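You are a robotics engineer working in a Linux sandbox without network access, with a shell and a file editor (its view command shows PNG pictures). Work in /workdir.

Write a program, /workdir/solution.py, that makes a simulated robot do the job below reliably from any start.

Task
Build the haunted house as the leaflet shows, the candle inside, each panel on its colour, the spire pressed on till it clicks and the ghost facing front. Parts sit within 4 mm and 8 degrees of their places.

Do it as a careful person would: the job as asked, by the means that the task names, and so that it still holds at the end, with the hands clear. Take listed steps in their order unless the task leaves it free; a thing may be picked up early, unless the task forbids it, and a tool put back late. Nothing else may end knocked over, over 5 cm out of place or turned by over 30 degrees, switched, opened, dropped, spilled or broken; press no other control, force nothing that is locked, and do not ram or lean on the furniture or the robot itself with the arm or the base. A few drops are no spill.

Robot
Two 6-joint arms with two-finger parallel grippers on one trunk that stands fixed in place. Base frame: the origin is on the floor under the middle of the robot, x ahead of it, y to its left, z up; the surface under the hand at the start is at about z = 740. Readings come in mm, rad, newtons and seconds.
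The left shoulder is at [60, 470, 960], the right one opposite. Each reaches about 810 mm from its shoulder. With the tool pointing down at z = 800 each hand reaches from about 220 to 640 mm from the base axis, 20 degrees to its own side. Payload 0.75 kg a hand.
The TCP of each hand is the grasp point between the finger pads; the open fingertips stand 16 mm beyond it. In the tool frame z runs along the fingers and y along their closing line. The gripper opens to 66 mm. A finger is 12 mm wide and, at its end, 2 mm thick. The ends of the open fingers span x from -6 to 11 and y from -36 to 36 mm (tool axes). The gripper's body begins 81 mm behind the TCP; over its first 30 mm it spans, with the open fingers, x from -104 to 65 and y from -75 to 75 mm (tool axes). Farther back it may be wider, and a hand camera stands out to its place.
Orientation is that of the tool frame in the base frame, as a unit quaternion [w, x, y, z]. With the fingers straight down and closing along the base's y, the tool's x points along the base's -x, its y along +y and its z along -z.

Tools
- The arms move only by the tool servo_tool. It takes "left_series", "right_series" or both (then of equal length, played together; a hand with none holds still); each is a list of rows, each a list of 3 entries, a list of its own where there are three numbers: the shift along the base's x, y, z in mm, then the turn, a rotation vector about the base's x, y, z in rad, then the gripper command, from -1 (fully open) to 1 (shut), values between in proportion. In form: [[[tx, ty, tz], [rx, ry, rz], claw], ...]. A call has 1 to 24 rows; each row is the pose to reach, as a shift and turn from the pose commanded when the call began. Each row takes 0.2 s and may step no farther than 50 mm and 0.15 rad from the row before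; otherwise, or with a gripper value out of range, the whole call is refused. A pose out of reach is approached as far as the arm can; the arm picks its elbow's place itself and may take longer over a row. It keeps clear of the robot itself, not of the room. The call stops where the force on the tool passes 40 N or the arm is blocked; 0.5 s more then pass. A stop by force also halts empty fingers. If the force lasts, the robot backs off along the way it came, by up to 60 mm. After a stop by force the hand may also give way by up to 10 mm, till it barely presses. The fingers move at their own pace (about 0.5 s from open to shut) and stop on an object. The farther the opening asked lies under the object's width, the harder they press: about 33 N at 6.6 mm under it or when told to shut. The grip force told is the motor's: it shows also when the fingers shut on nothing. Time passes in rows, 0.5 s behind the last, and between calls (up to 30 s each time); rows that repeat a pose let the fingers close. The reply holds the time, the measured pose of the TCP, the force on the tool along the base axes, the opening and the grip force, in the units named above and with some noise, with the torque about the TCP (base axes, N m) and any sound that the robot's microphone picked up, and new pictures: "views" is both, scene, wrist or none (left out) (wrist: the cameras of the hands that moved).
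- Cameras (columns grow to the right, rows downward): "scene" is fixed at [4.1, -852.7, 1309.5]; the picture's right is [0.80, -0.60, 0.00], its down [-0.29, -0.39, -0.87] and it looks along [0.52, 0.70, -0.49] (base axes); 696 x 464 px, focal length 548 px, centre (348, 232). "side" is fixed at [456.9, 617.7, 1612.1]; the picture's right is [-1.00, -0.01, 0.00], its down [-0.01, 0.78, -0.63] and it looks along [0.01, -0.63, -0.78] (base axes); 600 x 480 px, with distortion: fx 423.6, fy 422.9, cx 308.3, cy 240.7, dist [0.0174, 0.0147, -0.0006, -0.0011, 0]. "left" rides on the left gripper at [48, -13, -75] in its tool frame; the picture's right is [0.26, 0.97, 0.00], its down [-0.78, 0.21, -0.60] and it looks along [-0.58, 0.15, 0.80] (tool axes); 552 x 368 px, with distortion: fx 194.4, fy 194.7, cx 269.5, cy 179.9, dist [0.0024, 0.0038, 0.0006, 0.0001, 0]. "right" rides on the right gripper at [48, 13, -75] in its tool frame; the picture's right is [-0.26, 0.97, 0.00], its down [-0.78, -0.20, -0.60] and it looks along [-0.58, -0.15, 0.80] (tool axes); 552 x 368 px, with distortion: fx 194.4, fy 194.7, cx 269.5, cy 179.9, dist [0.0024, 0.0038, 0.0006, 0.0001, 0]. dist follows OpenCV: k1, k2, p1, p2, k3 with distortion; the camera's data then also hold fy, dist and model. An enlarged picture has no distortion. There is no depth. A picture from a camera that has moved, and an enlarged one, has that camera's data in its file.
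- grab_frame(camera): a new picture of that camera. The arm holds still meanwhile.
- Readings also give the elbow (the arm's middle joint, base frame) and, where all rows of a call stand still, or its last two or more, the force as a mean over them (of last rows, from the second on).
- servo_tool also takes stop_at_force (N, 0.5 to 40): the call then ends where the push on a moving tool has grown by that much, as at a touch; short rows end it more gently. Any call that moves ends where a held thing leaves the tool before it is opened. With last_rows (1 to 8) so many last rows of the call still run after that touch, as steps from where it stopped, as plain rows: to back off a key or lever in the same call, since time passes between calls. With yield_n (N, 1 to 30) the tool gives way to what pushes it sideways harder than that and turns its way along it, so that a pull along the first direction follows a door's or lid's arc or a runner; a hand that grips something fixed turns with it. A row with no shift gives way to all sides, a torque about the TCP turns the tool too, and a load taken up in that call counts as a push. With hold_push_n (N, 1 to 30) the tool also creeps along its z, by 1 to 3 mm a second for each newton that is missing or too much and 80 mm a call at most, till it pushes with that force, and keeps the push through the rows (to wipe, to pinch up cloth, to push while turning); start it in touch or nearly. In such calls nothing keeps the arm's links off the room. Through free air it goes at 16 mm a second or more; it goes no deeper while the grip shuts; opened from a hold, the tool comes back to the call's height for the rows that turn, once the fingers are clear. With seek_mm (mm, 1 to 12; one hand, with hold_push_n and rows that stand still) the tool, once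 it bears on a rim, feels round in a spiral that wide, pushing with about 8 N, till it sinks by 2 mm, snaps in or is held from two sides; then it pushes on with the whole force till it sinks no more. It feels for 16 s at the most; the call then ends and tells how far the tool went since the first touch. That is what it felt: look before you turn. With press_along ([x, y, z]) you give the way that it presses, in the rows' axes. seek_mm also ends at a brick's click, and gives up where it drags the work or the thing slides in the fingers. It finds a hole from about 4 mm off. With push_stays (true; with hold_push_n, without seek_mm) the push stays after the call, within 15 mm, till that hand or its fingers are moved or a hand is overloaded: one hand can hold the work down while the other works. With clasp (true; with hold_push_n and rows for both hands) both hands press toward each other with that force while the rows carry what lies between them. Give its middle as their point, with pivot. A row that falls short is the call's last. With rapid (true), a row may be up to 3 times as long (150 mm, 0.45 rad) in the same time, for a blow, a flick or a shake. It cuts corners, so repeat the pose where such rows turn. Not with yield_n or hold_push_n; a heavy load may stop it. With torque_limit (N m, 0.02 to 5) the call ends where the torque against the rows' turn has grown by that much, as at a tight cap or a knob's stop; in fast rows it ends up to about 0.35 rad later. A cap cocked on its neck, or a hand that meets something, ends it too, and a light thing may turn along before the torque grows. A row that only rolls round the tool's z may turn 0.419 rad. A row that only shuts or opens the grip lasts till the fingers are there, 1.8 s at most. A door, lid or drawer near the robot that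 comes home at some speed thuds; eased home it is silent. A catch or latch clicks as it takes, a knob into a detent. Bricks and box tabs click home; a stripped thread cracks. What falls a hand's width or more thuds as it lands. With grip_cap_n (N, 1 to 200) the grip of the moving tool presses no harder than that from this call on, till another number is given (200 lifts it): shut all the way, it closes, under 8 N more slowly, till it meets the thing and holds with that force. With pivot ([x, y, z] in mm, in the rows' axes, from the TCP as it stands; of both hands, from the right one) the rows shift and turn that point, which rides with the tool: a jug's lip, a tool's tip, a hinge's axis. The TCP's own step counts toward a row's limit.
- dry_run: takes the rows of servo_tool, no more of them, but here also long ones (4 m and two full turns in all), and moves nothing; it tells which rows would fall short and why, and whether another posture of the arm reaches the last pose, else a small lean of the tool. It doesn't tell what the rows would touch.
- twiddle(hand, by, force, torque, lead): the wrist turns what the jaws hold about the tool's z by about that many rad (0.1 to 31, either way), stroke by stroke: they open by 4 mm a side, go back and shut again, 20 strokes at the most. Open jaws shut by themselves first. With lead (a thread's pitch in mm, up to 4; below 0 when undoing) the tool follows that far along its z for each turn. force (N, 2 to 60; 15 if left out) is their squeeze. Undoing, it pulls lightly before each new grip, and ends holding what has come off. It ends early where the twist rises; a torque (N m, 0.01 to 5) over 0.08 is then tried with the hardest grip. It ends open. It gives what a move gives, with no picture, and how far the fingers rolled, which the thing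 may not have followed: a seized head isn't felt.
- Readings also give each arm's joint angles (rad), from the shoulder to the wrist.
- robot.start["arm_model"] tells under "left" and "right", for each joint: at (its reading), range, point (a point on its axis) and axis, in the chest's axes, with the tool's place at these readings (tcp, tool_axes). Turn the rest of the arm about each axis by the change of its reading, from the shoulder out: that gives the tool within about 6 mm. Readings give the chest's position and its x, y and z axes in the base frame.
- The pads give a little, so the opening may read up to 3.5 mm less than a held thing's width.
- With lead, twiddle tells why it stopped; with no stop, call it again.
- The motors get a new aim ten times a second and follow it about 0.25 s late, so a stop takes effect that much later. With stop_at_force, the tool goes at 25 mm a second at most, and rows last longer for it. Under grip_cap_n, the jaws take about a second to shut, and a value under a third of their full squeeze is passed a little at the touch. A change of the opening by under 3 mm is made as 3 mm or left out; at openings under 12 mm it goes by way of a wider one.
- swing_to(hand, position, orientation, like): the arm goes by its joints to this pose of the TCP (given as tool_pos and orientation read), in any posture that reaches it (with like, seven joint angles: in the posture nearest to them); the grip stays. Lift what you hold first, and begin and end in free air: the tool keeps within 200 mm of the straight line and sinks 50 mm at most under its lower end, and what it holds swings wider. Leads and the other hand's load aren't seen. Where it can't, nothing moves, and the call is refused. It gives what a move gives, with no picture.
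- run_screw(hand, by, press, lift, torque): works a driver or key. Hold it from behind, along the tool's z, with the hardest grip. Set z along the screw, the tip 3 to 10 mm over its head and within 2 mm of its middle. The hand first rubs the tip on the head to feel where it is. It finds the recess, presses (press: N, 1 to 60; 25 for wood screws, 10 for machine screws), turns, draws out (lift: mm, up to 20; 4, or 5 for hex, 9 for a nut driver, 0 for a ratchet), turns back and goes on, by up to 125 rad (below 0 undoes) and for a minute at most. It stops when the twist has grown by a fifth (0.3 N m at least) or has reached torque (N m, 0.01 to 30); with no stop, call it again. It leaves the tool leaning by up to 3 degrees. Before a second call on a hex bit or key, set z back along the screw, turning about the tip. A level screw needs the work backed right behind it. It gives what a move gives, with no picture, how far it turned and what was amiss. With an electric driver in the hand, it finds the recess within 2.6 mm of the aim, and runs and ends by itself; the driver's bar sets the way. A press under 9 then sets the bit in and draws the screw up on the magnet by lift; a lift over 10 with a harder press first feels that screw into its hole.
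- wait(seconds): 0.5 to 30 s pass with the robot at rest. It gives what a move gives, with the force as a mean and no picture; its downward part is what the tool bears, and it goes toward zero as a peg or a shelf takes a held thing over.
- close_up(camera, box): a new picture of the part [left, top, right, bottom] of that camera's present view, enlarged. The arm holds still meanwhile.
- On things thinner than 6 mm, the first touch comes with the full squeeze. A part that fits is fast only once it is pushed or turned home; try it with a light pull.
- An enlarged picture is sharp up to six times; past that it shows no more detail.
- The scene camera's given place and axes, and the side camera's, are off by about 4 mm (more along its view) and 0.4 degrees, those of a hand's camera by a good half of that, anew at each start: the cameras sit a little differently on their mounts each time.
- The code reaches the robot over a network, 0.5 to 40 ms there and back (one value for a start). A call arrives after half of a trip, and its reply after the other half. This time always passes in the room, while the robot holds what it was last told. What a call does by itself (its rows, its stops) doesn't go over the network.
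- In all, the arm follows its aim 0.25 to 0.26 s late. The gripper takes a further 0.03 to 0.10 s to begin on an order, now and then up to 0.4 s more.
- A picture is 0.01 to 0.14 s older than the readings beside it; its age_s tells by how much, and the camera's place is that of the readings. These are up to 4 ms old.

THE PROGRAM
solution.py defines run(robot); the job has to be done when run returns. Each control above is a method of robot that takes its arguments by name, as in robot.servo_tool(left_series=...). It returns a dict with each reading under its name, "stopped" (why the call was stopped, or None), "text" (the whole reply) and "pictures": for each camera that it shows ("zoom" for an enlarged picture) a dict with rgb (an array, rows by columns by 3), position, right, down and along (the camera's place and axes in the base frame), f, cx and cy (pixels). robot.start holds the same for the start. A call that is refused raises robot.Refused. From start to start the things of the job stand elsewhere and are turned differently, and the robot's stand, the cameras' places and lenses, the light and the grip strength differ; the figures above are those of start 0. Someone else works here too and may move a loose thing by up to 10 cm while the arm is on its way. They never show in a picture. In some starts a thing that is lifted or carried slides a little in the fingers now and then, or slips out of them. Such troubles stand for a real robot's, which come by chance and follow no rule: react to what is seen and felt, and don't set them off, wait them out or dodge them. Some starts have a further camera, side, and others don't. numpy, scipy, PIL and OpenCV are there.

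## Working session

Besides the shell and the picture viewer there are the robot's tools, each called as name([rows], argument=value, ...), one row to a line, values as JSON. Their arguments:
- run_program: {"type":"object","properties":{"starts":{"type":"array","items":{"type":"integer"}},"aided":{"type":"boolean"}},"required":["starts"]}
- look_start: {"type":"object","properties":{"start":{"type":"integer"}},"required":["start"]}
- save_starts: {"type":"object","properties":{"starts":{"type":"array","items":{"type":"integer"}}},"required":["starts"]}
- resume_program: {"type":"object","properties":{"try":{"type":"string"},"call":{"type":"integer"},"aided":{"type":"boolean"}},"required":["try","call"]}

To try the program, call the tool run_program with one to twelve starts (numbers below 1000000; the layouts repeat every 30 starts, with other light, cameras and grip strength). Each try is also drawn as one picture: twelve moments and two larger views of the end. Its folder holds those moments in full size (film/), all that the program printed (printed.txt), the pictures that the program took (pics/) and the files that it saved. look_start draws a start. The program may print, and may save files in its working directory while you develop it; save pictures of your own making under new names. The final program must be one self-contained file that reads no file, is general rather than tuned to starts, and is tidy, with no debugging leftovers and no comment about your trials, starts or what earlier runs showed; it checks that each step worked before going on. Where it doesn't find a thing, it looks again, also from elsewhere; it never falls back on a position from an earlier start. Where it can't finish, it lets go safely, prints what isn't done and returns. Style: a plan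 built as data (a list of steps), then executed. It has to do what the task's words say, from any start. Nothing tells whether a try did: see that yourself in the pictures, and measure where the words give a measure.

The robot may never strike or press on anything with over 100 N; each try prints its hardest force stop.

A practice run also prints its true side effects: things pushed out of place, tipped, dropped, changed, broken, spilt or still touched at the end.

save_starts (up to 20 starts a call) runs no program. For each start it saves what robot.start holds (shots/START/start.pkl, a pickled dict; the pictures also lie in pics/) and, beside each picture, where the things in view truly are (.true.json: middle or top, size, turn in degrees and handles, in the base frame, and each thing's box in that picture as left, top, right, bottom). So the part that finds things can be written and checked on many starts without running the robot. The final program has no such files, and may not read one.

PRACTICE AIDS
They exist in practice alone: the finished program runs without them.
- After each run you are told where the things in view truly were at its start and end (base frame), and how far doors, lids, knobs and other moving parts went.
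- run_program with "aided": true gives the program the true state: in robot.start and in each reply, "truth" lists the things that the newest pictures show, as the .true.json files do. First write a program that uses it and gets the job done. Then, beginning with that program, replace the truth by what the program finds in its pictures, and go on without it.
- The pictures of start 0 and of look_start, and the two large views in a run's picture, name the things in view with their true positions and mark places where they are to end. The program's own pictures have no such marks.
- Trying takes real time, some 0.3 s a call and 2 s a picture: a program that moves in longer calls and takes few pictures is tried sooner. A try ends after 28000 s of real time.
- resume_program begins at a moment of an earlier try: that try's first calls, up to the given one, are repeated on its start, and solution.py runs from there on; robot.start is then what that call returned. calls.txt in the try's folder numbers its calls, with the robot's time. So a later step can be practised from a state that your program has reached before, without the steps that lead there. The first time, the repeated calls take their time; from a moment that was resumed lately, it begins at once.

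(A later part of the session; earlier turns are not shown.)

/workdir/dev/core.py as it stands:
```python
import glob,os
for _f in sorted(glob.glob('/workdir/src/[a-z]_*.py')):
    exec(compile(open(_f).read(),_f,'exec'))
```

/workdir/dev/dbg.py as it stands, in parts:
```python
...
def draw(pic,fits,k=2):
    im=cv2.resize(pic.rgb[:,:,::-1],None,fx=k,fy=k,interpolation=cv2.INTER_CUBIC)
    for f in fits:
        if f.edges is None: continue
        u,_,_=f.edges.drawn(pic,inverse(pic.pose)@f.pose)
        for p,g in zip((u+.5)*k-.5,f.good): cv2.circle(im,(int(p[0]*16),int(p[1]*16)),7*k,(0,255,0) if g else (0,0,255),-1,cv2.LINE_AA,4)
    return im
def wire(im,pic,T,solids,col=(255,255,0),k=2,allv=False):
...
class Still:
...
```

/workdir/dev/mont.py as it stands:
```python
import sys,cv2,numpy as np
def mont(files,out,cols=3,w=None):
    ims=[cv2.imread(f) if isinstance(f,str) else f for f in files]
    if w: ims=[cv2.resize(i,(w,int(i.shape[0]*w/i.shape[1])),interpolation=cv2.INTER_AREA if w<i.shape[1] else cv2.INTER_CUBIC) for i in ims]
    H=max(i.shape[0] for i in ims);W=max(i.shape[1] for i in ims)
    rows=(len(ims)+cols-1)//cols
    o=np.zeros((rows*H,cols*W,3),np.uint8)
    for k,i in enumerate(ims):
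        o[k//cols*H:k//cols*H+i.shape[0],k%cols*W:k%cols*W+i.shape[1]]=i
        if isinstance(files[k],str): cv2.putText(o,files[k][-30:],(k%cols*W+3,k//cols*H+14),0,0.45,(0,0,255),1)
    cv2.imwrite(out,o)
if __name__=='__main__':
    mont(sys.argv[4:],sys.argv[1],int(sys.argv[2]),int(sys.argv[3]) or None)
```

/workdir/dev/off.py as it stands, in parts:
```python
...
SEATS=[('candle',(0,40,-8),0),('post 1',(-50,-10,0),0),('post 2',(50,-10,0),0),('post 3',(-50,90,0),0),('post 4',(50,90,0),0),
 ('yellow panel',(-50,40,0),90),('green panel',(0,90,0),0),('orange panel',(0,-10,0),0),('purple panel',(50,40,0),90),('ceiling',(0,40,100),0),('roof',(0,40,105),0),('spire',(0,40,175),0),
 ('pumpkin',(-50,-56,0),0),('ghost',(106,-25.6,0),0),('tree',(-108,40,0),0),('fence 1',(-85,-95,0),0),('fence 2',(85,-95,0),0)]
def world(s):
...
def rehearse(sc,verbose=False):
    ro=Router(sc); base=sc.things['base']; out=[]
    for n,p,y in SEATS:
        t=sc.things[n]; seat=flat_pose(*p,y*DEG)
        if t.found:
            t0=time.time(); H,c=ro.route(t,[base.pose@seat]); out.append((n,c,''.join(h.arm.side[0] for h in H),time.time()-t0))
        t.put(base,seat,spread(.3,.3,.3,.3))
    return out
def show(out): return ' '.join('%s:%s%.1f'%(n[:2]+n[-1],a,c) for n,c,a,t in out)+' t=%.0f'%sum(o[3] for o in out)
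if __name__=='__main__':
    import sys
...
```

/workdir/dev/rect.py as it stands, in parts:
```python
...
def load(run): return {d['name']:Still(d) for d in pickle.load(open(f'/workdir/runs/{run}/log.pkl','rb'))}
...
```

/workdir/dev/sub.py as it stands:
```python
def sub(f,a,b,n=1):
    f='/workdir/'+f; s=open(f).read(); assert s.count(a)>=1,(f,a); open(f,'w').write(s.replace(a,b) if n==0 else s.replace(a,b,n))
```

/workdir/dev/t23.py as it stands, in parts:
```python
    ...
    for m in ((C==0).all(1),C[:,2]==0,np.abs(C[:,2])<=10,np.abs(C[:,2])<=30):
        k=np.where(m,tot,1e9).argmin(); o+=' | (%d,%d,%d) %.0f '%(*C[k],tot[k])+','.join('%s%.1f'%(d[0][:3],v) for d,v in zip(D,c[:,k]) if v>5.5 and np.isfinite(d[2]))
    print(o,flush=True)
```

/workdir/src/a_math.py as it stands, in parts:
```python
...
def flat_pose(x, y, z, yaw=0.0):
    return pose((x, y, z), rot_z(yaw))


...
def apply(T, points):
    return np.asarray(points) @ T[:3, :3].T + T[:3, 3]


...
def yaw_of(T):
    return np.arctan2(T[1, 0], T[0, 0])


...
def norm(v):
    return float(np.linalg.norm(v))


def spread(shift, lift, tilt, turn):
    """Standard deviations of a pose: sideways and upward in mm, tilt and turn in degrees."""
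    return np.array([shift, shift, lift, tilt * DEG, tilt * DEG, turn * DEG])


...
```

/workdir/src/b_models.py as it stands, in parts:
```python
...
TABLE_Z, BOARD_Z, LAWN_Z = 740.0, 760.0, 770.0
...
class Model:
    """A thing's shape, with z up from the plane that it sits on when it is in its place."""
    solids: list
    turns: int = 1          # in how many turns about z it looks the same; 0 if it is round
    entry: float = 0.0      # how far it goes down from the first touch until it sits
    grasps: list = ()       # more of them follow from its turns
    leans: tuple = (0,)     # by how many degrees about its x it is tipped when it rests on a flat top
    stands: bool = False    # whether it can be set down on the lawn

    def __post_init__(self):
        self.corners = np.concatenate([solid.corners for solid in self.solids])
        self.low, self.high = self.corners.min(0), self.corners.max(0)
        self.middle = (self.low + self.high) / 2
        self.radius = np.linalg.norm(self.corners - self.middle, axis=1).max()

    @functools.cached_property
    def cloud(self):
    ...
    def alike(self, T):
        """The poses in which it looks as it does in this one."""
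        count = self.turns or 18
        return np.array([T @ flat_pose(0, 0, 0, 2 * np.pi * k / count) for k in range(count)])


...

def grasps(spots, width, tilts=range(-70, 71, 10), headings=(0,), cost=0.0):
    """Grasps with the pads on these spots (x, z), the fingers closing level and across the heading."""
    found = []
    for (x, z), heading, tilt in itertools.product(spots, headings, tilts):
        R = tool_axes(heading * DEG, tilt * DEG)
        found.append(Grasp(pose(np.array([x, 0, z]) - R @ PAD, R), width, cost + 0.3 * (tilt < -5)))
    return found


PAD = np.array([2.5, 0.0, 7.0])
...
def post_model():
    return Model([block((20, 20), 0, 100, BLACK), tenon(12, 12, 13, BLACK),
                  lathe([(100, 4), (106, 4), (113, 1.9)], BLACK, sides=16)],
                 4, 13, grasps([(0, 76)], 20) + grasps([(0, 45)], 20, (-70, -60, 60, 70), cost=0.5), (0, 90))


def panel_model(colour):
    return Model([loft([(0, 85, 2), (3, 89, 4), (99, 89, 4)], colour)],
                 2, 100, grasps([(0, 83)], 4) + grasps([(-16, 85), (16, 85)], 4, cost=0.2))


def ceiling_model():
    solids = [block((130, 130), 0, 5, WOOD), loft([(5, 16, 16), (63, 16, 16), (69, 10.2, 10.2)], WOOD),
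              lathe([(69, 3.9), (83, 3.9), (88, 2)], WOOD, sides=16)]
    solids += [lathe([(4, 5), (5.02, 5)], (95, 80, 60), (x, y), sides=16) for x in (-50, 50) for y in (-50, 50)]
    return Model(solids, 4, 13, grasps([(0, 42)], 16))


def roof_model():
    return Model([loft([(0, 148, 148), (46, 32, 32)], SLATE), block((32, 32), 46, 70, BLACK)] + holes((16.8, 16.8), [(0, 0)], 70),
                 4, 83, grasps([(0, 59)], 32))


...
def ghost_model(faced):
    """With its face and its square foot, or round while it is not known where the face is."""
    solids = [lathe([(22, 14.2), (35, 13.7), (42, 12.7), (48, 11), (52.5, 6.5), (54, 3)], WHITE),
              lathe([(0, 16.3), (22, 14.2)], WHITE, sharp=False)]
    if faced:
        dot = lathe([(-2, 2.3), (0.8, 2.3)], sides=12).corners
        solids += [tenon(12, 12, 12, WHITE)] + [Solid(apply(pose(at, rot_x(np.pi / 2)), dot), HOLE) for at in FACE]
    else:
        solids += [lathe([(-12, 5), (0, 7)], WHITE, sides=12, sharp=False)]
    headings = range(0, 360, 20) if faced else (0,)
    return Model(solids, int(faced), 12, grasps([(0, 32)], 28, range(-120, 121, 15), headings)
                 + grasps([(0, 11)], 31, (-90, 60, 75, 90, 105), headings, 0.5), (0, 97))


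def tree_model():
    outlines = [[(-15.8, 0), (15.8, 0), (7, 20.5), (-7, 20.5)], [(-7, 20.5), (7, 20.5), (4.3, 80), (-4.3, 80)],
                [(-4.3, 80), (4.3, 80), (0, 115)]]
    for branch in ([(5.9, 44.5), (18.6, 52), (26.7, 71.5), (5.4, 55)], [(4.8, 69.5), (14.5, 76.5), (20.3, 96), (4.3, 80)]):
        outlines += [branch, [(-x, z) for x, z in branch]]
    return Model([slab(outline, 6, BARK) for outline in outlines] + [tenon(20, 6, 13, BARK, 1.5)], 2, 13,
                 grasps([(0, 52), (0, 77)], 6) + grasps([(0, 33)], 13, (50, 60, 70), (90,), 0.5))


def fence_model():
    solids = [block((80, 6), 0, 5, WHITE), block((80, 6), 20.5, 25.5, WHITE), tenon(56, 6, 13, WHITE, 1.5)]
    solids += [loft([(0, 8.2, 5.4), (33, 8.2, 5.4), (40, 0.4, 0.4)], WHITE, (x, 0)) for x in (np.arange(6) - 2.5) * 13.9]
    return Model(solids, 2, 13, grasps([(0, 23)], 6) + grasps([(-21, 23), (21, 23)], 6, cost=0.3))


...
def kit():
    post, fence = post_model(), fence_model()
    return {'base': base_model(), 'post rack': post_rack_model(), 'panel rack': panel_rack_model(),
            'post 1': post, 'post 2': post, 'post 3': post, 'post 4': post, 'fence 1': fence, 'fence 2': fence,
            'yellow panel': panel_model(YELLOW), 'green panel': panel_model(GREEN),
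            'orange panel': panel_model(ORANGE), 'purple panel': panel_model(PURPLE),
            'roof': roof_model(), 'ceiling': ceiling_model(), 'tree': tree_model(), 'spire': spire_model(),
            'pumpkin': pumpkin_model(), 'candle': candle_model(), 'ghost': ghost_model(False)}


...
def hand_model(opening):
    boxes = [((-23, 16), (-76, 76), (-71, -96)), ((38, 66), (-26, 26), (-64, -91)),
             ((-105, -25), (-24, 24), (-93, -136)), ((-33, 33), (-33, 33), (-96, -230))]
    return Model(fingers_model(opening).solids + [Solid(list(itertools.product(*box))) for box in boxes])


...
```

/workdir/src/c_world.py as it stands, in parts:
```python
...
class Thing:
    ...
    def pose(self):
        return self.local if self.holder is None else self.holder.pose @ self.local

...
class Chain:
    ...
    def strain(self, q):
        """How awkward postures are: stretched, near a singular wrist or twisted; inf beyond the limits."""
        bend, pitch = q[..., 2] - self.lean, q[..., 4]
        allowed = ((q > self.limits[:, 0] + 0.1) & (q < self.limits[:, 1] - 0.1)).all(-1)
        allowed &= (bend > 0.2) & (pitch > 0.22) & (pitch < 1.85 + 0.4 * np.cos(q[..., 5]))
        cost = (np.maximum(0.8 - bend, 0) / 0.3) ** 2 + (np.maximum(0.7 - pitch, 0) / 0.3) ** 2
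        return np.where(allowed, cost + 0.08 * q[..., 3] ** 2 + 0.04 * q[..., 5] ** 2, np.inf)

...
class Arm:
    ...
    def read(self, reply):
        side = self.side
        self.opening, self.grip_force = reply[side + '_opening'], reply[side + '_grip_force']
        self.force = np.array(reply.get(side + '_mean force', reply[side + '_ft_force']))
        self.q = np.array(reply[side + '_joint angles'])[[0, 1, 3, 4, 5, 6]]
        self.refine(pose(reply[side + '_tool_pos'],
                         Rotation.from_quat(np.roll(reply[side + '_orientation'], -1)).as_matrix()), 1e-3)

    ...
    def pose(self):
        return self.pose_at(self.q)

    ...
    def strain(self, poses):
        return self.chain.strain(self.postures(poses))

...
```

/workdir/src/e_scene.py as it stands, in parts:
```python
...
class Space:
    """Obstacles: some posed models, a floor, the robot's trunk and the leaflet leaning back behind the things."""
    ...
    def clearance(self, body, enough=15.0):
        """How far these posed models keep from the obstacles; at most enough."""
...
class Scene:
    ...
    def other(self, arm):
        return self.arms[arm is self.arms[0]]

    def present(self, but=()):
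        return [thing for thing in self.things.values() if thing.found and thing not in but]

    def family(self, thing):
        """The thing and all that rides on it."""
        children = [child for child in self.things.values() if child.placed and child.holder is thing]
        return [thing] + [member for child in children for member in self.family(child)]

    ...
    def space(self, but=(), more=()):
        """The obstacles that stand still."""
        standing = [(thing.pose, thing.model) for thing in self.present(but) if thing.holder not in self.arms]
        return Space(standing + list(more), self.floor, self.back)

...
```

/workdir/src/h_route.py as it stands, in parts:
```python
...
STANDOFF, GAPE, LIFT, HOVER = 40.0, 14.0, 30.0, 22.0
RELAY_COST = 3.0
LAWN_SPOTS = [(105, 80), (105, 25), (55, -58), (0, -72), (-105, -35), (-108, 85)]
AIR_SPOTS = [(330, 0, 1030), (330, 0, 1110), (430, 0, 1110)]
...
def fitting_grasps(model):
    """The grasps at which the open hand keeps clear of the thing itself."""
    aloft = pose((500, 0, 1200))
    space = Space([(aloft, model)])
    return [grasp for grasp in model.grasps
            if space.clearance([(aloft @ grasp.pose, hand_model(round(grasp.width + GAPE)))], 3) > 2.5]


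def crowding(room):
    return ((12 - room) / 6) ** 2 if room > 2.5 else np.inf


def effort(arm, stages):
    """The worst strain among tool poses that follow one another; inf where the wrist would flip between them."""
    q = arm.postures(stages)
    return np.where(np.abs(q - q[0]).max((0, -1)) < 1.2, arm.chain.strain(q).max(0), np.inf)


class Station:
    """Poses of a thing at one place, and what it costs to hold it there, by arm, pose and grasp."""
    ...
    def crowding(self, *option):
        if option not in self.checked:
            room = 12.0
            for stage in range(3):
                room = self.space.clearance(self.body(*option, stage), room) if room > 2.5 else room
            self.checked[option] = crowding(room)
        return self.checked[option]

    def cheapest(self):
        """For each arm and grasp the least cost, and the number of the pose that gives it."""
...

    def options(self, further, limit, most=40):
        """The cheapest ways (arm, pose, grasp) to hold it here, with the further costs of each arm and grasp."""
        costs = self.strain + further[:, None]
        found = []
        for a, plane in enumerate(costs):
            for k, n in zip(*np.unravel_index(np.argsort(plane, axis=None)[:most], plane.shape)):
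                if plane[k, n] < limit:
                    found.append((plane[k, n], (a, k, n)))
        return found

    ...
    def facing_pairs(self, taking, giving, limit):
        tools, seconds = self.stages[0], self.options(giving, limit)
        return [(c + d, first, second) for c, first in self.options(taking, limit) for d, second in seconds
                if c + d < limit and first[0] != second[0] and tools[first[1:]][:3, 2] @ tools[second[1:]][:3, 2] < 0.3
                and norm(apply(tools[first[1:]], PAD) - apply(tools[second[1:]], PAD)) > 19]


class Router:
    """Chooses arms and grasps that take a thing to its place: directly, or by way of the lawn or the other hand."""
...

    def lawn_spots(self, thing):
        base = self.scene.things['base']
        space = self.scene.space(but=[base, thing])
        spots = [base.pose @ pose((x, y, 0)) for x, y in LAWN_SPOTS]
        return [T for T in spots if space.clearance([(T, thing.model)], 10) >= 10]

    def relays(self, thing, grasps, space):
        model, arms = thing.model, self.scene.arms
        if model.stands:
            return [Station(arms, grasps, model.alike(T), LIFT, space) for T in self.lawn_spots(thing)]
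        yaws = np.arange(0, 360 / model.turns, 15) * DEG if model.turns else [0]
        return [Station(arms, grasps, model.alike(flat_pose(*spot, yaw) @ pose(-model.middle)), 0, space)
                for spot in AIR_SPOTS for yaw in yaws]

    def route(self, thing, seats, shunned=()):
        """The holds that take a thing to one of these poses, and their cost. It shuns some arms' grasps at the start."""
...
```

```bash
cd /workdir && python - <<'E'
import sys; sys.path.insert(0,'dev')
from sub import sub
sub('src/b_models.py','''def grasps(spots, width, tilts=range(-70, 71, 10), headings=(0,), cost=0.0):
    """Grasps with the pads on these spots (x, z), the fingers closing level and across the heading."""''',
'''def grasps(spots, width, tilts=range(-70, 71, 10), headings=(0,), cost=0.0, short=0.0):
    """Grasps with the pads on these spots (x, z), or some mm short; the fingers close level and across the heading."""''')
sub('src/b_models.py',"np.array([x, 0, z]) - R @ PAD, R)","np.array([x, 0, z]) - R @ (PAD + short * UP), R)")
sub('src/b_models.py',"grasps([(0, 32)], 28, range(-120, 121, 15), headings)","grasps([(0, 30)], 28, range(-120, 121, 15), headings, short=3)")
sub('src/b_models.py',"grasps([(0, 45)], 20, (-70, -60, 60, 70), cost=0.5)","grasps([(0, 45)], 20, (-70, -55, 55, 70), cost=0.5, short=5)")
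sub('src/b_models.py',"grasps([(0, 52), (0, 77)], 6) + grasps([(0, 33)], 13, (50, 60, 70), (90,), 0.5))",
 "grasps([(0, 52), (0, 75)], 6) + grasps([(-11, 84), (11, 84)], 6, cost=0.5) + grasps([(0, 33)], 13, (50, 60, 70), (90,), 0.5))")
E
cd dev && python - <<'E'
from off import *
m=kit()['tree']; F=fitting_grasps(m)
print([ (i,g.pose[:3,3].round().tolist()) for i,g in enumerate(m.grasps) if not any(g is f for f in F)])
for s in (1,4,26,29):
    rb,sc=world(s); t=sc.things['ghost']; st=Station(sc.arms,fitting_grasps(t.model),t.model.alike(t.pose),LIFT,sc.space(but=[t])); c=st.cheapest()[0]; print(s,np.sort(c.ravel())[:5],np.isfinite(c).sum(), np.isfinite(st.strain).sum())
E
```

```text
[(60, [-0.0, -4.0, 39.0]), (61, [-0.0, -5.0, 39.0]), (62, [-0.0, -6.0, 38.0])]
1 [2.45 2.48 2.48 2.5  2.5 ] 8 86
4 [2.45 2.47 2.5  2.52 2.54] 8 95
26 [2.4  2.41 2.51 2.51 2.54] 8 82
29 [2.43 2.45 2.47 2.48 2.57] 8 100
```

```bash
cd /workdir && python - <<'E'
import sys; sys.path.insert(0,'dev')
from sub import sub
sub('src/b_models.py'," + grasps([(0, 33)], 13, (50, 60, 70), (90,), 0.5))",")")
sub('src/h_route.py','''    def options(self, further''','''    def after(self, moves):
        """Roughly the least cost for each arm and grasp, had the place and all round it made each of these moves."""
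        costs = np.full((len(moves), *self.strain.shape[::2]), np.inf)
        for n, grasp in enumerate(self.grasps):
            hand = hand_model(round(grasp.width + GAPE))
            crowd = np.array([crowding(self.space.clearance([(T, hand)], 12)) for T in self.stages[0, :, n]])
            if np.isfinite(crowd).any():
                stages = moves[:, None] @ self.stages[::2, None, np.isfinite(crowd), n]
                costs[..., n] = np.array([effort(arm, stages) + crowd[np.isfinite(crowd)] for arm in self.arms]).min(-1).T
        return costs

    def options(self, further''')
s=open('src/h_route.py').read()
s+='''
    def prospects(self, jobs, host, moves):
        """Roughly what the jobs (a part, its seat on the base) would cost after each of these moves of a host."""
        scene, base = self.scene, self.scene.things['base']
        built, gone, total = [(thing.pose, thing.model) for thing in scene.family(base)], scene.family(base), 0
        for thing, seat in jobs:
            model, grasps, still = thing.model, fitting_grasps(thing.model), np.eye(4)[None]
            gone.append(thing)
            if host is base or thing.holder is host:
                own = np.array([grasp.cost for grasp in grasps])
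                source = Station(scene.arms, grasps, model.alike(thing.pose), LIFT, scene.space(but=gone))
                target = Station(scene.arms, grasps, model.alike(base.pose @ seat), model.entry + HOVER, Space(built))
                taking, giving = source.after(still if host is base else moves) + own, target.after(moves if host is base else still)
                relay = taking.min((1, 2)) + (giving + own).min((1, 2)) + RELAY_COST * (1 + 1.5 * (model.entry > 50))
                total = total + np.minimum(np.minimum((taking + giving).min((1, 2)), relay), 25) ** 1.5
            built.append((base.pose @ seat, model))
        return total

    def best_tow(self, jobs, host, handle, home, leash):
        """The move of a host, towed straight by a part on it, that eases the jobs most; it stays within a leash of its home."""
        scene, T = self.scene, host.pose
        board, grip = Model(host.model.solids[:1]), handle.pose[:3, 3]
        space = Space([(thing.pose, thing.model) for thing in scene.present(scene.family(host))], 0)
        room = min(space.clearance([(T, board)], 12), 12) - 1

        def towed(shift):
            turn = np.cross(grip - apply(T, board.middle), shift)[2] / (1.1 * board.radius ** 2)
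            return flat_pose(*(grip + shift), turn) @ pose(-grip)

        ticks = np.linspace(-leash, leash, 19)
        shifts = [np.zeros(3)] + [shift for shift in np.array([(x, y, 0) for x in ticks for y in ticks])
                                  if norm((towed(shift) @ T - home)[:2, 3]) < leash
                                  and all(space.clearance([(towed(share * shift) @ T, board)], room) >= room for share in (1, 0.7, 0.35))]
        moves = np.array([towed(shift) for shift in shifts])
        overhang = np.maximum(scene.front - (moves[:, 0] @ T @ np.c_[board.corners, np.ones(8)].T).min(1), 0)
        costs = self.prospects(jobs, host, moves) + (overhang / 20) ** 2 + np.linalg.norm(shifts, axis=1) / 25
        costs[0] -= 6
        return moves[costs.argmin()]
'''
open('src/h_route.py','w').write(s)
E
cd dev && cat > t24.py <<'E'
from off import *
import sys
for s in map(int,sys.argv[1:]):
    rb,sc=world(s); ro=Router(sc); th=sc.things; base=th['base']; t0=time.time()
    jobs=[(th[n],flat_pose(*p,y*DEG)) for n,p,y in SEATS if th[n].found]
    c=ro.route(th['candle'],[base.pose@jobs[0][1]])[1]; th['candle'].put(base,jobs[0][1],spread(1,1,1,1)); o=f'{s:2d} c{c:.1f} fr{sc.front:.0f}'
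    for host,handle,leash in((base,th['candle'],180),(th['panel rack'],th['fence 1'],42)):
        M=ro.best_tow(jobs[1:],host,handle,host.pose,leash); d=gap(host.pose,M@host.pose); host.put(None,M@host.pose,spread(1,1,1,1)); o+=' (%d,%d,%d)'%(d[0],d[1],d[5]/DEG)
    o+=' min%d t%.0f '%(apply(base.pose,base.model.corners)[:,0].min(),time.time()-t0)
    SE=SEATS.pop(0); r=rehearse(sc); SEATS.insert(0,SE)
    print(o,show([x for x in r if x[1]>3.5 or len(x[2])>1]),flush=True)
E
(python t24.py $(seq 0 2 29) > /tmp/a.txt & python t24.py $(seq 1 2 29) > /tmp/b.txt; wait); sort -n /tmp/a.txt /tmp/b.txt
```

```text
 0 c1.3 fr260 (-57,38,4) (0,0,0) min218 t4  fe2:lr6.7 t=1
 1 c1.4 fr285 (0,0,0) (0,0,0) min298 t4  yel:linf ght:linf tre:linf fe1:lr4.4 t=2
 2 c1.6 fr234 (-19,76,5) (0,0,0) min307 t4  po3:linf pul:l3.5 t=1
 3 c1.2 fr261 (-78,37,4) (0,0,0) min237 t4  pul:lr8.9 fe2:lr4.4 t=2
 4 c1.3 fr252 (-39,0,0) (0,0,0) min295 t4  pun:rr9.1 ght:linf tre:lr5.0 fe1:lr4.4 t=6
 5 c1.7 fr290 (-79,0,-1) (0,0,0) min306 t4  grl:linf t=0
 6 c1.4 fr247 (-59,0,0) (0,0,0) min287 t4  yel:linf grl:linf pul:lr8.7 fe2:lr4.4 t=3
 7 c0.8 fr246 (0,0,0) (-32,18,-10) min292 t4  ght:linf tre:lr4.9 fe1:lr4.4 t=5
 8 c1.2 fr257 (0,0,0) (0,0,0) min257 t4  fe1:lr5.6 fe2:linf t=1
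 9 c1.6 fr215 (-95,19,-6) (0,0,0) min176 t4  pun:linf tre:linf t=1
10 c3.0 fr306 (-95,99,-7) (0,0,0) min246 t3  yel:linf tre:linf t=0
11 c1.4 fr257 (-96,41,5) (0,0,0) min232 t3  po4:r4.9 ght:linf fe1:lr5.2 fe2:linf t=2
12 c1.7 fr304 (-119,56,4) (0,0,0) min268 t3  po3:rl6.9 t=2
13 c1.5 fr233 (-159,0,0) (0,0,0) min220 t3   t=0
14 c0.9 fr247 (-57,20,-3) (0,0,0) min224 t4   t=0
15 c1.3 fr253 (-99,0,0) (0,0,0) min253 t3  ght:linf tre:lr4.7 fe1:lr4.5 t=5
16 c1.8 fr257 (-120,77,3) (0,0,0) min256 t3   t=0
17 c1.7 fr248 (-115,-17,-7) (0,0,0) min180 t3  grl:lr8.7 ght:linf tre:linf t=2
18 c1.3 fr239 (-99,-18,-2) (0,0,0) min241 t4  po3:r4.1 t=0
19 c1.3 fr251 (-38,39,2) (0,0,0) min247 t4  fe1:lr6.3 fe2:linf t=1
20 c1.9 fr211 (-114,39,-7) (0,0,0) min144 t4  grl:lr8.8 pun:linf ght:r3.8 tre:lr8.0 t=3
21 c1.4 fr256 (-120,59,0) (0,0,0) min231 t3   t=0
22 c1.3 fr280 (-99,-1,-1) (0,0,0) min259 t4  ght:linf tre:lr4.6 fe1:lr4.4 t=4
23 c0.8 fr254 (0,0,0) (-7,2,-1) min265 t4  po3:rl6.7 po4:rl6.2 fe2:linf t=4
24 c1.2 fr199 (-114,20,7) (0,0,0) min178 t4  fe2:linf t=0
25 c1.4 fr252 (-116,61,-5) (0,0,0) min144 t4  ght:linf t=0
26 c1.3 fr295 (-76,0,5) (-36,-7,-5) min274 t3  po4:rl6.2 yel:l3.6 ght:linf tre:linf fe1:lr4.6 fe2:linf t=3
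27 c0.9 fr246 (-95,-20,6) (-32,11,-9) min255 t4  po4:rl6.2 ght:linf fe2:linf t=3
28 c1.7 fr246 (-137,74,8) (0,0,0) min200 t3  po3:linf t=1
29 c1.5 fr240 (-159,36,-4) (0,0,0) min227 t4  ght:linf tre:lr4.5 fe1:lr4.5 t=5
```

```bash
cd /workdir/dev && cat > t25.py <<'E'
from off import *
import sys
for s,name,(dx,dy) in [(8,'fence 2',(0,0)),(24,'fence 2',(-114,20)),(15,'ghost',(-99,0)),(9,'pumpkin',(-95,19)),(2,'post 3',(-19,76)),(17,'tree',(-115,-17)),(11,'ghost',(-96,41))]:
    rb,sc=world(s); ro=Router(sc); th=sc.things; base=th['base']; base.put(None,pose((dx,dy,0))@base.pose,spread(1,1,1,1))
    for n,p,y in SEATS:
        seat=flat_pose(*p,y*DEG)
        if n==name: break
        th[n].put(base,seat,spread(1,1,1,1))
    t=th[name]; gs=fitting_grasps(t.model); sp=sc.space(but=[t])
    a=Station(sc.arms,gs,t.model.alike(t.pose),LIFT,sp); b=Station(sc.arms,gs,t.model.alike(base.pose@seat),t.model.entry+HOVER,sp)
    tk,gv=a.cheapest()[0],b.cheapest()[0]
    print(s,name,(base.pose@seat)[:3,3].round(),'take',tk.min(1),np.isfinite(tk).sum(1),'strain',b.strain.min((1,2)),np.isfinite(b.strain).sum((1,2)),'give',gv.min(1),np.isfinite(gv).sum(1))
    for i in range(2):
        print('   ',[(gs[n].pose[:3,3].round().astype(int).tolist(),int(round(np.arccos(-gs[n].pose[2,2])/DEG*np.sign(gs[n].pose[0,2]))),round(float(gv[i,n]),1)) for n in np.argsort(gv[i])[:5] if np.isfinite(gv[i,n])])
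E
python t25.py
```

```text
8 fence 2 [ 483. -143.  770.] take [0.05  inf] [36  0] strain [ inf 0.02] [ 0 54] give [ inf 0.39] [0 6]
    []
    [([24, 0, 30], 0, 0.4), ([25, 0, 29], -10, 1.5), ([4, 0, 29], -10, 1.8), ([22, 0, 30], 10, 1.9), ([-18, 0, 30], 0, 2.0)]
24 fence 2 [414. -74. 770.] take [0.04  inf] [36  0] strain [0.28 0.03] [ 5 56] give [ inf 0.39] [0 8]
    []
    [([24, 0, 30], 0, 0.4), ([25, 0, 29], -10, 0.6), ([-20, 0, 30], 10, 0.6), ([4, 0, 29], -10, 1.5), ([22, 0, 30], 10, 1.9)]
15 ghost [406. 102. 770.] take [inf  0.] [  0 120] strain [0.   0.12] [148  42] give [0.05  inf] [33  0]
    [([0, 0, 40], -15, 0.1), ([5, -5, 37], -30, 0.1), ([0, 0, 40], -15, 0.1), ([7, -2, 37], -30, 0.1), ([3, 0, 40], -30, 0.1)]
    []
9 pumpkin [389.  57. 770.] take [inf 1.2] [0 7] strain [0. 0.] [165  72] give [1.15  inf] [9 0]
    [([-5, 0, 23], 60, 1.1), ([6, 0, 21], -40, 1.2), ([-3, 0, 24], 40, 1.4), ([-1, 0, 24], 30, 1.4), ([-4, 0, 23], 50, 1.4)]
    []
2 post 3 [519.  87. 770.] take [inf  0.] [ 0 15] strain [0.04  inf] [36  0] give [0.04  inf] [15  0]
    [([0, 0, 83], 20, 0.0), ([-1, 0, 83], 30, 0.1), ([-3, 0, 83], 40, 0.1), ([6, 0, 80], -40, 0.2), ([6, 0, 81], -30, 0.2)]
    []
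17 tree [463.  -8. 770.] take [0.12  inf] [57  0] strain [ inf 0.01] [ 0 54] give [inf inf] [0 0]
    []
    []
11 ghost [511.  20. 770.] take [inf  0.] [  0 113] strain [0.03 0.07] [60 42] give [ inf 1.14] [0 2]
    []
    [([-2, -10, 33], 60, 1.1), ([-1, -7, 37], 60, 1.2)]
```

```bash
cd /workdir && python - <<'E'
import sys; sys.path.insert(0,'dev')
from sub import sub
sub('src/b_models.py',"""    stands: bool = False    # whether it can be set down on the lawn
""","""    stands: bool = False    # whether it can be set down on the way
    bother: float = 3.5     # what it costs to change hands or grasps on the way
""")
sub('src/b_models.py',"grasps([(0, 76)], 20) + grasps([(0, 45)], 20, (-70, -55, 55, 70), cost=0.5, short=5), (0, 90))",
 "grasps([(0, 76)], 20) + grasps([(0, 88)], 20, cost=0.6)\n                 + grasps([(0, 55)], 20, (-70, -55, -40, 40, 55, 70), cost=0.6, short=5), (0, 90), bother=6)")
sub('src/b_models.py',"grasps([(-16, 85), (16, 85)], 4, cost=0.2))","grasps([(-16, 85), (16, 85)], 4, cost=0.2) + grasps([(-35, 85), (35, 85)], 4, cost=1), bother=8)")
sub('src/b_models.py',"grasps([(0, 42)], 16))","grasps([(0, 42)], 16), bother=15)")
sub('src/b_models.py',"grasps([(0, 59)], 32))","grasps([(0, 59)], 32), bother=15)")
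sub('src/b_models.py',"""
                 + grasps([(0, 11)], 31, (-90, 60, 75, 90, 105), headings, 0.5), (0, 97))""",", (0, 97), stands=True, bother=5)")
sub('src/b_models.py',"grasps([(-21, 23), (21, 23)], 6, cost=0.3))","grasps([(-28, 23), (28, 23)], 6, cost=0.4))")
sub('src/h_route.py',"RELAY_COST = 3.0\n","")
sub('src/h_route.py',"RELAY_COST * (1 + 1.5 * (model.entry > 50))","model.bother")
sub('src/h_route.py',"RELAY_COST","model.bother")
sub('src/h_route.py',"[:3, 2] < 0.3","[:3, 2] < 0.7")
sub('src/h_route.py','''    def lawn_spots(self, thing):
        base = self.scene.things['base']
        space = self.scene.space(but=[base, thing])
        spots = [base.pose @ pose((x, y, 0)) for x, y in LAWN_SPOTS]
        return [T for T in spots if space.clearance([(T, thing.model)], 10) >= 10]
''','''    def free_spots(self, thing):
        """Poses in which a thing could stand on the lawn or on the table."""
        scene, base, foot = self.scene, self.scene.things['base'], -thing.model.low[2]
        lawn = [base.pose @ pose((x, y, foot)) for x, y in LAWN_SPOTS]
        table = [pose((x, y, TABLE_Z + foot)) for x in np.arange(scene.front + 25, 600, 60) for y in range(-300, 301, 60)]
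        found = []
        for spots, but, room in ((lawn, [base, thing], 10), (table, [thing], 30)):
            space = Space([(other.pose, other.model) for other in scene.present(but)], 0)
            found += [T for T in spots if space.clearance([(T, thing.model)], room) >= room]
        return found
''')
sub('src/h_route.py','''        if model.stands:
            return [Station(arms, grasps, model.alike(T), LIFT, space) for T in self.lawn_spots(thing)]
        yaws = np.arange(0, 360 / model.turns, 15) * DEG if model.turns else [0]
''','''        yaws = np.arange(0, 360 / model.turns, 40 if model.stands else 15) * DEG if model.turns else [0]
        if model.stands:
            return [Station(arms, grasps, model.alike(T @ flat_pose(0, 0, 0, yaw)), LIFT, space)
                    for T in self.free_spots(thing) for yaw in yaws]
''')
E
cd dev; (python t24.py $(seq 0 2 29) > /tmp/a.txt & python t24.py $(seq 1 2 29) > /tmp/b.txt; wait); sort -n /tmp/a.txt /tmp/b.txt
```

```text
 0 c1.3 fr260 (-56,58,5) (0,0,0) min219 t4  fe2:lr6.6 t=1
 1 c1.4 fr285 (0,0,0) (0,0,0) min298 t4  yel:linf ght:linf tre:linf fe1:lr5.0 t=3
 2 c1.6 fr234 (-19,76,5) (0,0,0) min307 t4  po3:rl9.4 pul:l3.5 t=3
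 3 c1.2 fr261 (-78,37,4) (0,0,0) min237 t4  pul:lr10.0 fe2:lr5.0 t=2
 4 c1.3 fr252 (-39,0,0) (0,0,0) min295 t5  pun:rr9.2 ght:linf tre:lr5.5 fe1:lr5.1 t=7
 5 c1.7 fr290 (-79,0,-1) (0,0,0) min306 t4  grl:linf t=1
 6 c1.4 fr247 (-59,0,0) (0,0,0) min287 t4  yel:lr10.8 grl:lr13.7 pul:lr10.1 fe2:lr5.1 t=4
 7 c0.8 fr246 (0,0,0) (-32,18,-10) min292 t4  ght:rl6.0 tre:lr5.4 fe1:lr5.0 t=7
 8 c1.2 fr257 (0,0,0) (0,0,0) min257 t4  fe1:lr5.2 fe2:linf t=1
 9 c1.6 fr215 (-95,19,-6) (0,0,0) min176 t4  pun:rl9.1 tre:linf t=1
10 c3.0 fr306 (-95,99,-7) (0,0,0) min246 t4  yel:linf tre:linf t=0
11 c1.4 fr257 (-96,41,5) (0,0,0) min232 t4  po4:r4.0 ght:linf fe1:lr5.4 fe2:linf t=1
12 c1.7 fr304 (-119,18,1) (0,0,0) min273 t3   t=0
13 c1.5 fr233 (-139,0,0) (0,0,0) min240 t3   t=0
14 c0.9 fr247 (-57,20,-3) (0,0,0) min224 t4   t=0
15 c1.3 fr253 (-99,0,0) (0,0,0) min253 t4  ght:rl6.4 tre:lr5.2 fe1:lr5.1 t=7
16 c1.8 fr257 (-120,77,3) (0,0,0) min256 t4   t=0
17 c1.7 fr248 (-115,-17,-7) (0,0,0) min180 t4  grl:lr10.0 ght:rr5.6 tre:linf t=3
18 c1.3 fr239 (-99,-18,-2) (0,0,0) min241 t4  po3:r4.1 t=0
19 c1.3 fr251 (-38,39,2) (0,0,0) min247 t4  fe1:lr5.2 fe2:linf t=1
20 c1.9 fr211 (-95,19,-6) (0,0,0) min165 t5  yel:l3.6 grl:lr10.2 pun:rl8.9 tre:lr10.7 t=4
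21 c1.4 fr256 (-120,59,0) (0,0,0) min231 t4   t=0
22 c1.3 fr280 (-119,17,-3) (0,0,0) min243 t4  ght:rl6.8 fe1:lr5.0 t=5
23 c0.8 fr254 (-77,-60,3) (0,0,0) min192 t4  fe2:lr6.8 t=1
24 c1.2 fr199 (-95,20,6) (0,0,0) min199 t4  fe2:linf t=0
25 c1.4 fr252 (-116,61,-5) (0,0,0) min144 t4  ght:linf fe2:linf t=1
26 c1.3 fr295 (-95,-19,6) (-35,-20,-1) min253 t5  orl:l3.8 ght:linf tre:linf fe1:lr5.3 fe2:linf t=3
27 c0.9 fr246 (-133,-20,8) (-32,11,-9) min212 t5  po4:r3.7 fe2:linf t=1
28 c1.7 fr246 (-137,74,8) (0,0,0) min200 t5  po3:r4.6 t=0
29 c1.5 fr240 (-159,36,-4) (0,0,0) min227 t5  ght:linf tre:lr5.0 fe1:lr5.1 t=7
```

```bash
cd /workdir/dev && cat > t26.py <<'E'
from off import *
import sys
def nm(g):
    R=g.pose[:3,:3]; p=apply(g.pose,PAD); return '(%d,%d|%d)'%(round(p[0]),round(p[2]),round(np.arctan2(R[0,2],-R[2,2])/DEG))
def setup(s,name,dx,dy,da=0):
    rb,sc=world(s); th=sc.things; base=th['base']; base.put(None,pose((dx,dy,0))@base.pose@flat_pose(0,0,0,da*DEG),spread(1,1,1,1))
    for n,p,y in SEATS:
        seat=flat_pose(*p,y*DEG)
        if n==name: break
        th[n].put(base,seat,spread(1,1,1,1))
    t=th[name]; gs=fitting_grasps(t.model); sp=sc.space(but=[t])
    a=Station(sc.arms,gs,t.model.alike(t.pose),LIFT,sp); b=Station(sc.arms,gs,t.model.alike(base.pose@seat),t.model.entry+HOVER,sp)
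    return sc,t,gs,sp,a,b,base.pose@seat
if __name__=='__main__':
  for s,name,dx,dy in [(8,'fence 2',0,0),(11,'fence 2',-96,41)]:
    sc,t,gs,sp,a,b,S=setup(s,name,dx,dy); tk,gv=a.cheapest()[0],b.cheapest()[0]
    print(S[:3,3]); print('take',' '.join(nm(g)+'%.1f'%c for g,c in zip(gs,tk[0]) if c<9)); print('give',' '.join(nm(g)+'%.1f'%c for g,c in zip(gs,gv[1]) if c<9))
    A=pose((500,0,1200)); out=[]
    for g,c in zip(gs,tk[0]):
        for h,d in zip(gs,gv[1]):
            for k,T in enumerate(t.model.alike(A)):
                if c+d<9:
                    r=Space([(A@g.pose,hand_model(20))]).clearance([(T@h.pose,hand_model(20))],20)
                    if r>3: out.append((r,nm(g),nm(h),k))
    print(sorted(out)[::-1][:8])
    print([ (st.poses[0][:3,3].round().tolist(),round(yaw_of(st.poses[0])/DEG),st.strain[0].min().round(1),st.strain[1].min().round(1)) for st in Router(sc).relays(t,gs,sp)[:3]])
E
python t26.py
```

```text
[ 482.63 -142.91  770.  ]
take (0,23|-50)1.7 (0,23|-40)0.3 (0,23|-30)0.3 (0,23|-20)0.2 (0,23|-10)0.2 (0,23|0)0.3 (0,23|10)0.0 (0,23|20)0.2 (0,23|30)0.2 (0,23|40)0.3 (0,23|50)0.3 (0,23|60)2.8 (-28,23|-50)2.1 (-28,23|-40)0.3 (-28,23|-30)0.2 (-28,23|-20)0.3 (-28,23|-10)0.2 (-28,23|0)0.0 (-28,23|10)0.1 (-28,23|20)0.2 (-28,23|30)0.3 (-28,23|40)0.3 (-28,23|50)0.3 (-28,23|60)2.7 (28,23|-50)2.1 (28,23|-40)0.2 (28,23|-30)0.3 (28,23|-20)0.2 (28,23|-10)0.2 (28,23|0)0.2 (28,23|10)0.1 (28,23|20)0.2 (28,23|30)0.3 (28,23|40)0.4 (28,23|50)0.4 (28,23|60)2.6
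give (0,23|-10)1.8 (-28,23|0)1.5 (28,23|-10)2.5 (28,23|0)0.0 (28,23|10)0.6
[(20, '(28,23|-50)', '(28,23|-10)', 1), (20, '(-28,23|60)', '(28,23|0)', 0), (20, '(-28,23|60)', '(28,23|-10)', 0), (20, '(-28,23|50)', '(28,23|-10)', 0), (np.float64(17.588221367806867), '(-28,23|40)', '(28,23|-10)', 0), (np.float64(16.502390522670787), '(-28,23|50)', '(28,23|0)', 0), (np.float64(10.649430772040745), '(-28,23|60)', '(28,23|10)', 0), (np.float64(7.87202386210946), '(0,23|50)', '(28,23|-10)', 0)]
[([330.0, 0.0, 1016.0], 0, np.float64(0.1), np.float64(0.1)), ([330.0, 0.0, 1016.0], 15, np.float64(0.2), np.float64(0.1)), ([330.0, 0.0, 1016.0], 30, np.float64(inf), np.float64(0.0))]
[507.46 -52.61 770.  ]
take (0,23|-50)1.7 (0,23|-40)0.3 (0,23|-30)0.2 (0,23|-20)0.1 (0,23|-10)0.0 (0,23|0)0.1 (0,23|10)0.1 (0,23|20)0.2 (0,23|30)0.3 (0,23|40)0.4 (0,23|50)0.3 (0,23|60)2.8 (-28,23|-50)2.0 (-28,23|-40)0.3 (-28,23|-30)0.2 (-28,23|-20)0.1 (-28,23|-10)0.1 (-28,23|0)0.1 (-28,23|10)0.1 (-28,23|20)0.2 (-28,23|30)0.3 (-28,23|40)0.4 (-28,23|50)0.3 (-28,23|60)2.7 (28,23|-50)2.0 (28,23|-40)0.2 (28,23|-30)0.3 (28,23|-20)0.2 (28,23|-10)0.0 (28,23|0)0.1 (28,23|10)0.1 (28,23|20)0.2 (28,23|30)0.3 (28,23|40)0.4 (28,23|50)0.4 (28,23|60)2.5
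give 
[]
[([330.0, 0.0, 1016.0], 0, np.float64(0.1), np.float64(0.1)), ([330.0, 0.0, 1016.0], 15, np.float64(0.2), np.float64(0.1)), ([330.0, 0.0, 1016.0], 30, np.float64(inf), np.float64(0.0))]
```

```bash
cd /workdir/dev && ls ../runs/012_start0 ../runs/011_start0 ../runs/010_start0 | head -40; python - <<'E'
from dbg import *
L=pickle.load(open('/workdir/runs/012_start0/log.pkl','rb'))
print(len(L),[ (k,d['name'],d['side'][0]) for k,d in enumerate(L) if 'rgb' in d][:70])
E
```

```text
../runs/010_start0:
calls.txt
film
film.png
pics
printed.txt
solution.py

../runs/011_start0:
calls.txt
film
film.png
pics
printed.txt
solution.py

../runs/012_start0:
calls.txt
cand0.png
cand1.png
cand2.png
candown.png
ceil0.png
ceil2.png
ceilown.png
fence0.png
fence2.png
fenceown.png
film
film.png
ghost0.png
ghost2.png
ghostown.png
log.pkl
panel0.png
panel1.png
panel2.png
panelown.png
pics
post0.png
35 [(0, 'post0', 'l'), (1, 'post1', 'l'), (2, 'post2', 'l'), (3, 'postown', 'r'), (4, 'ghost0', 'l'), (5, 'ghost2', 'l'), (6, 'ghostown', 'r'), (7, 'spire0', 'l'), (8, 'spire1', 'l'), (9, 'spireown', 'r'), (10, 'pump0', 'l'), (11, 'pump1', 'l'), (12, 'pump2', 'l'), (13, 'pumpown', 'r'), (14, 'roof0', 'l'), (15, 'roof1', 'l'), (16, 'roof2', 'l'), (17, 'roofown', 'r'), (18, 'cand0', 'r'), (19, 'cand1', 'r'), (20, 'cand2', 'r'), (21, 'candown', 'l'), (22, 'fence0', 'r'), (23, 'fence2', 'r'), (24, 'fenceown', 'l'), (25, 'panel0', 'r'), (26, 'panel1', 'r'), (27, 'panel2', 'r'), (28, 'panelown', 'l'), (29, 'tree0', 'r'), (30, 'tree2', 'r'), (31, 'treeown', 'l'), (32, 'ceil0', 'r'), (33, 'ceil2', 'r'), (34, 'ceilown', 'l')]
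```

```bash
cd /workdir/dev && python - <<'E'
from dbg import *
from mont import mont
L=pickle.load(open('/workdir/runs/012_start0/log.pkl','rb')); ims=[]
for k in (2,5,16,23,27,33):
    d=L[k]; p=Still(d); im=draw(p,[],1)
    for h,(T,o) in d['hands'].items():
        if h!=d['side']: wire(im,p,T,hand_model(round(o)).solids,k=1)
    ims.append(im)
mont(ims,'/workdir/v/a.jpg',3,640)
E
ls ../runs/012_start0/film | head -20
```

```text
00_0s.png
01_24s.png
02_48s.png
03_76s.png
04_98s.png
05_128s.png
06_176s.png
07_221s.png
08_281s.png
09_352s.png
10_438s.png
11_540s.png
```

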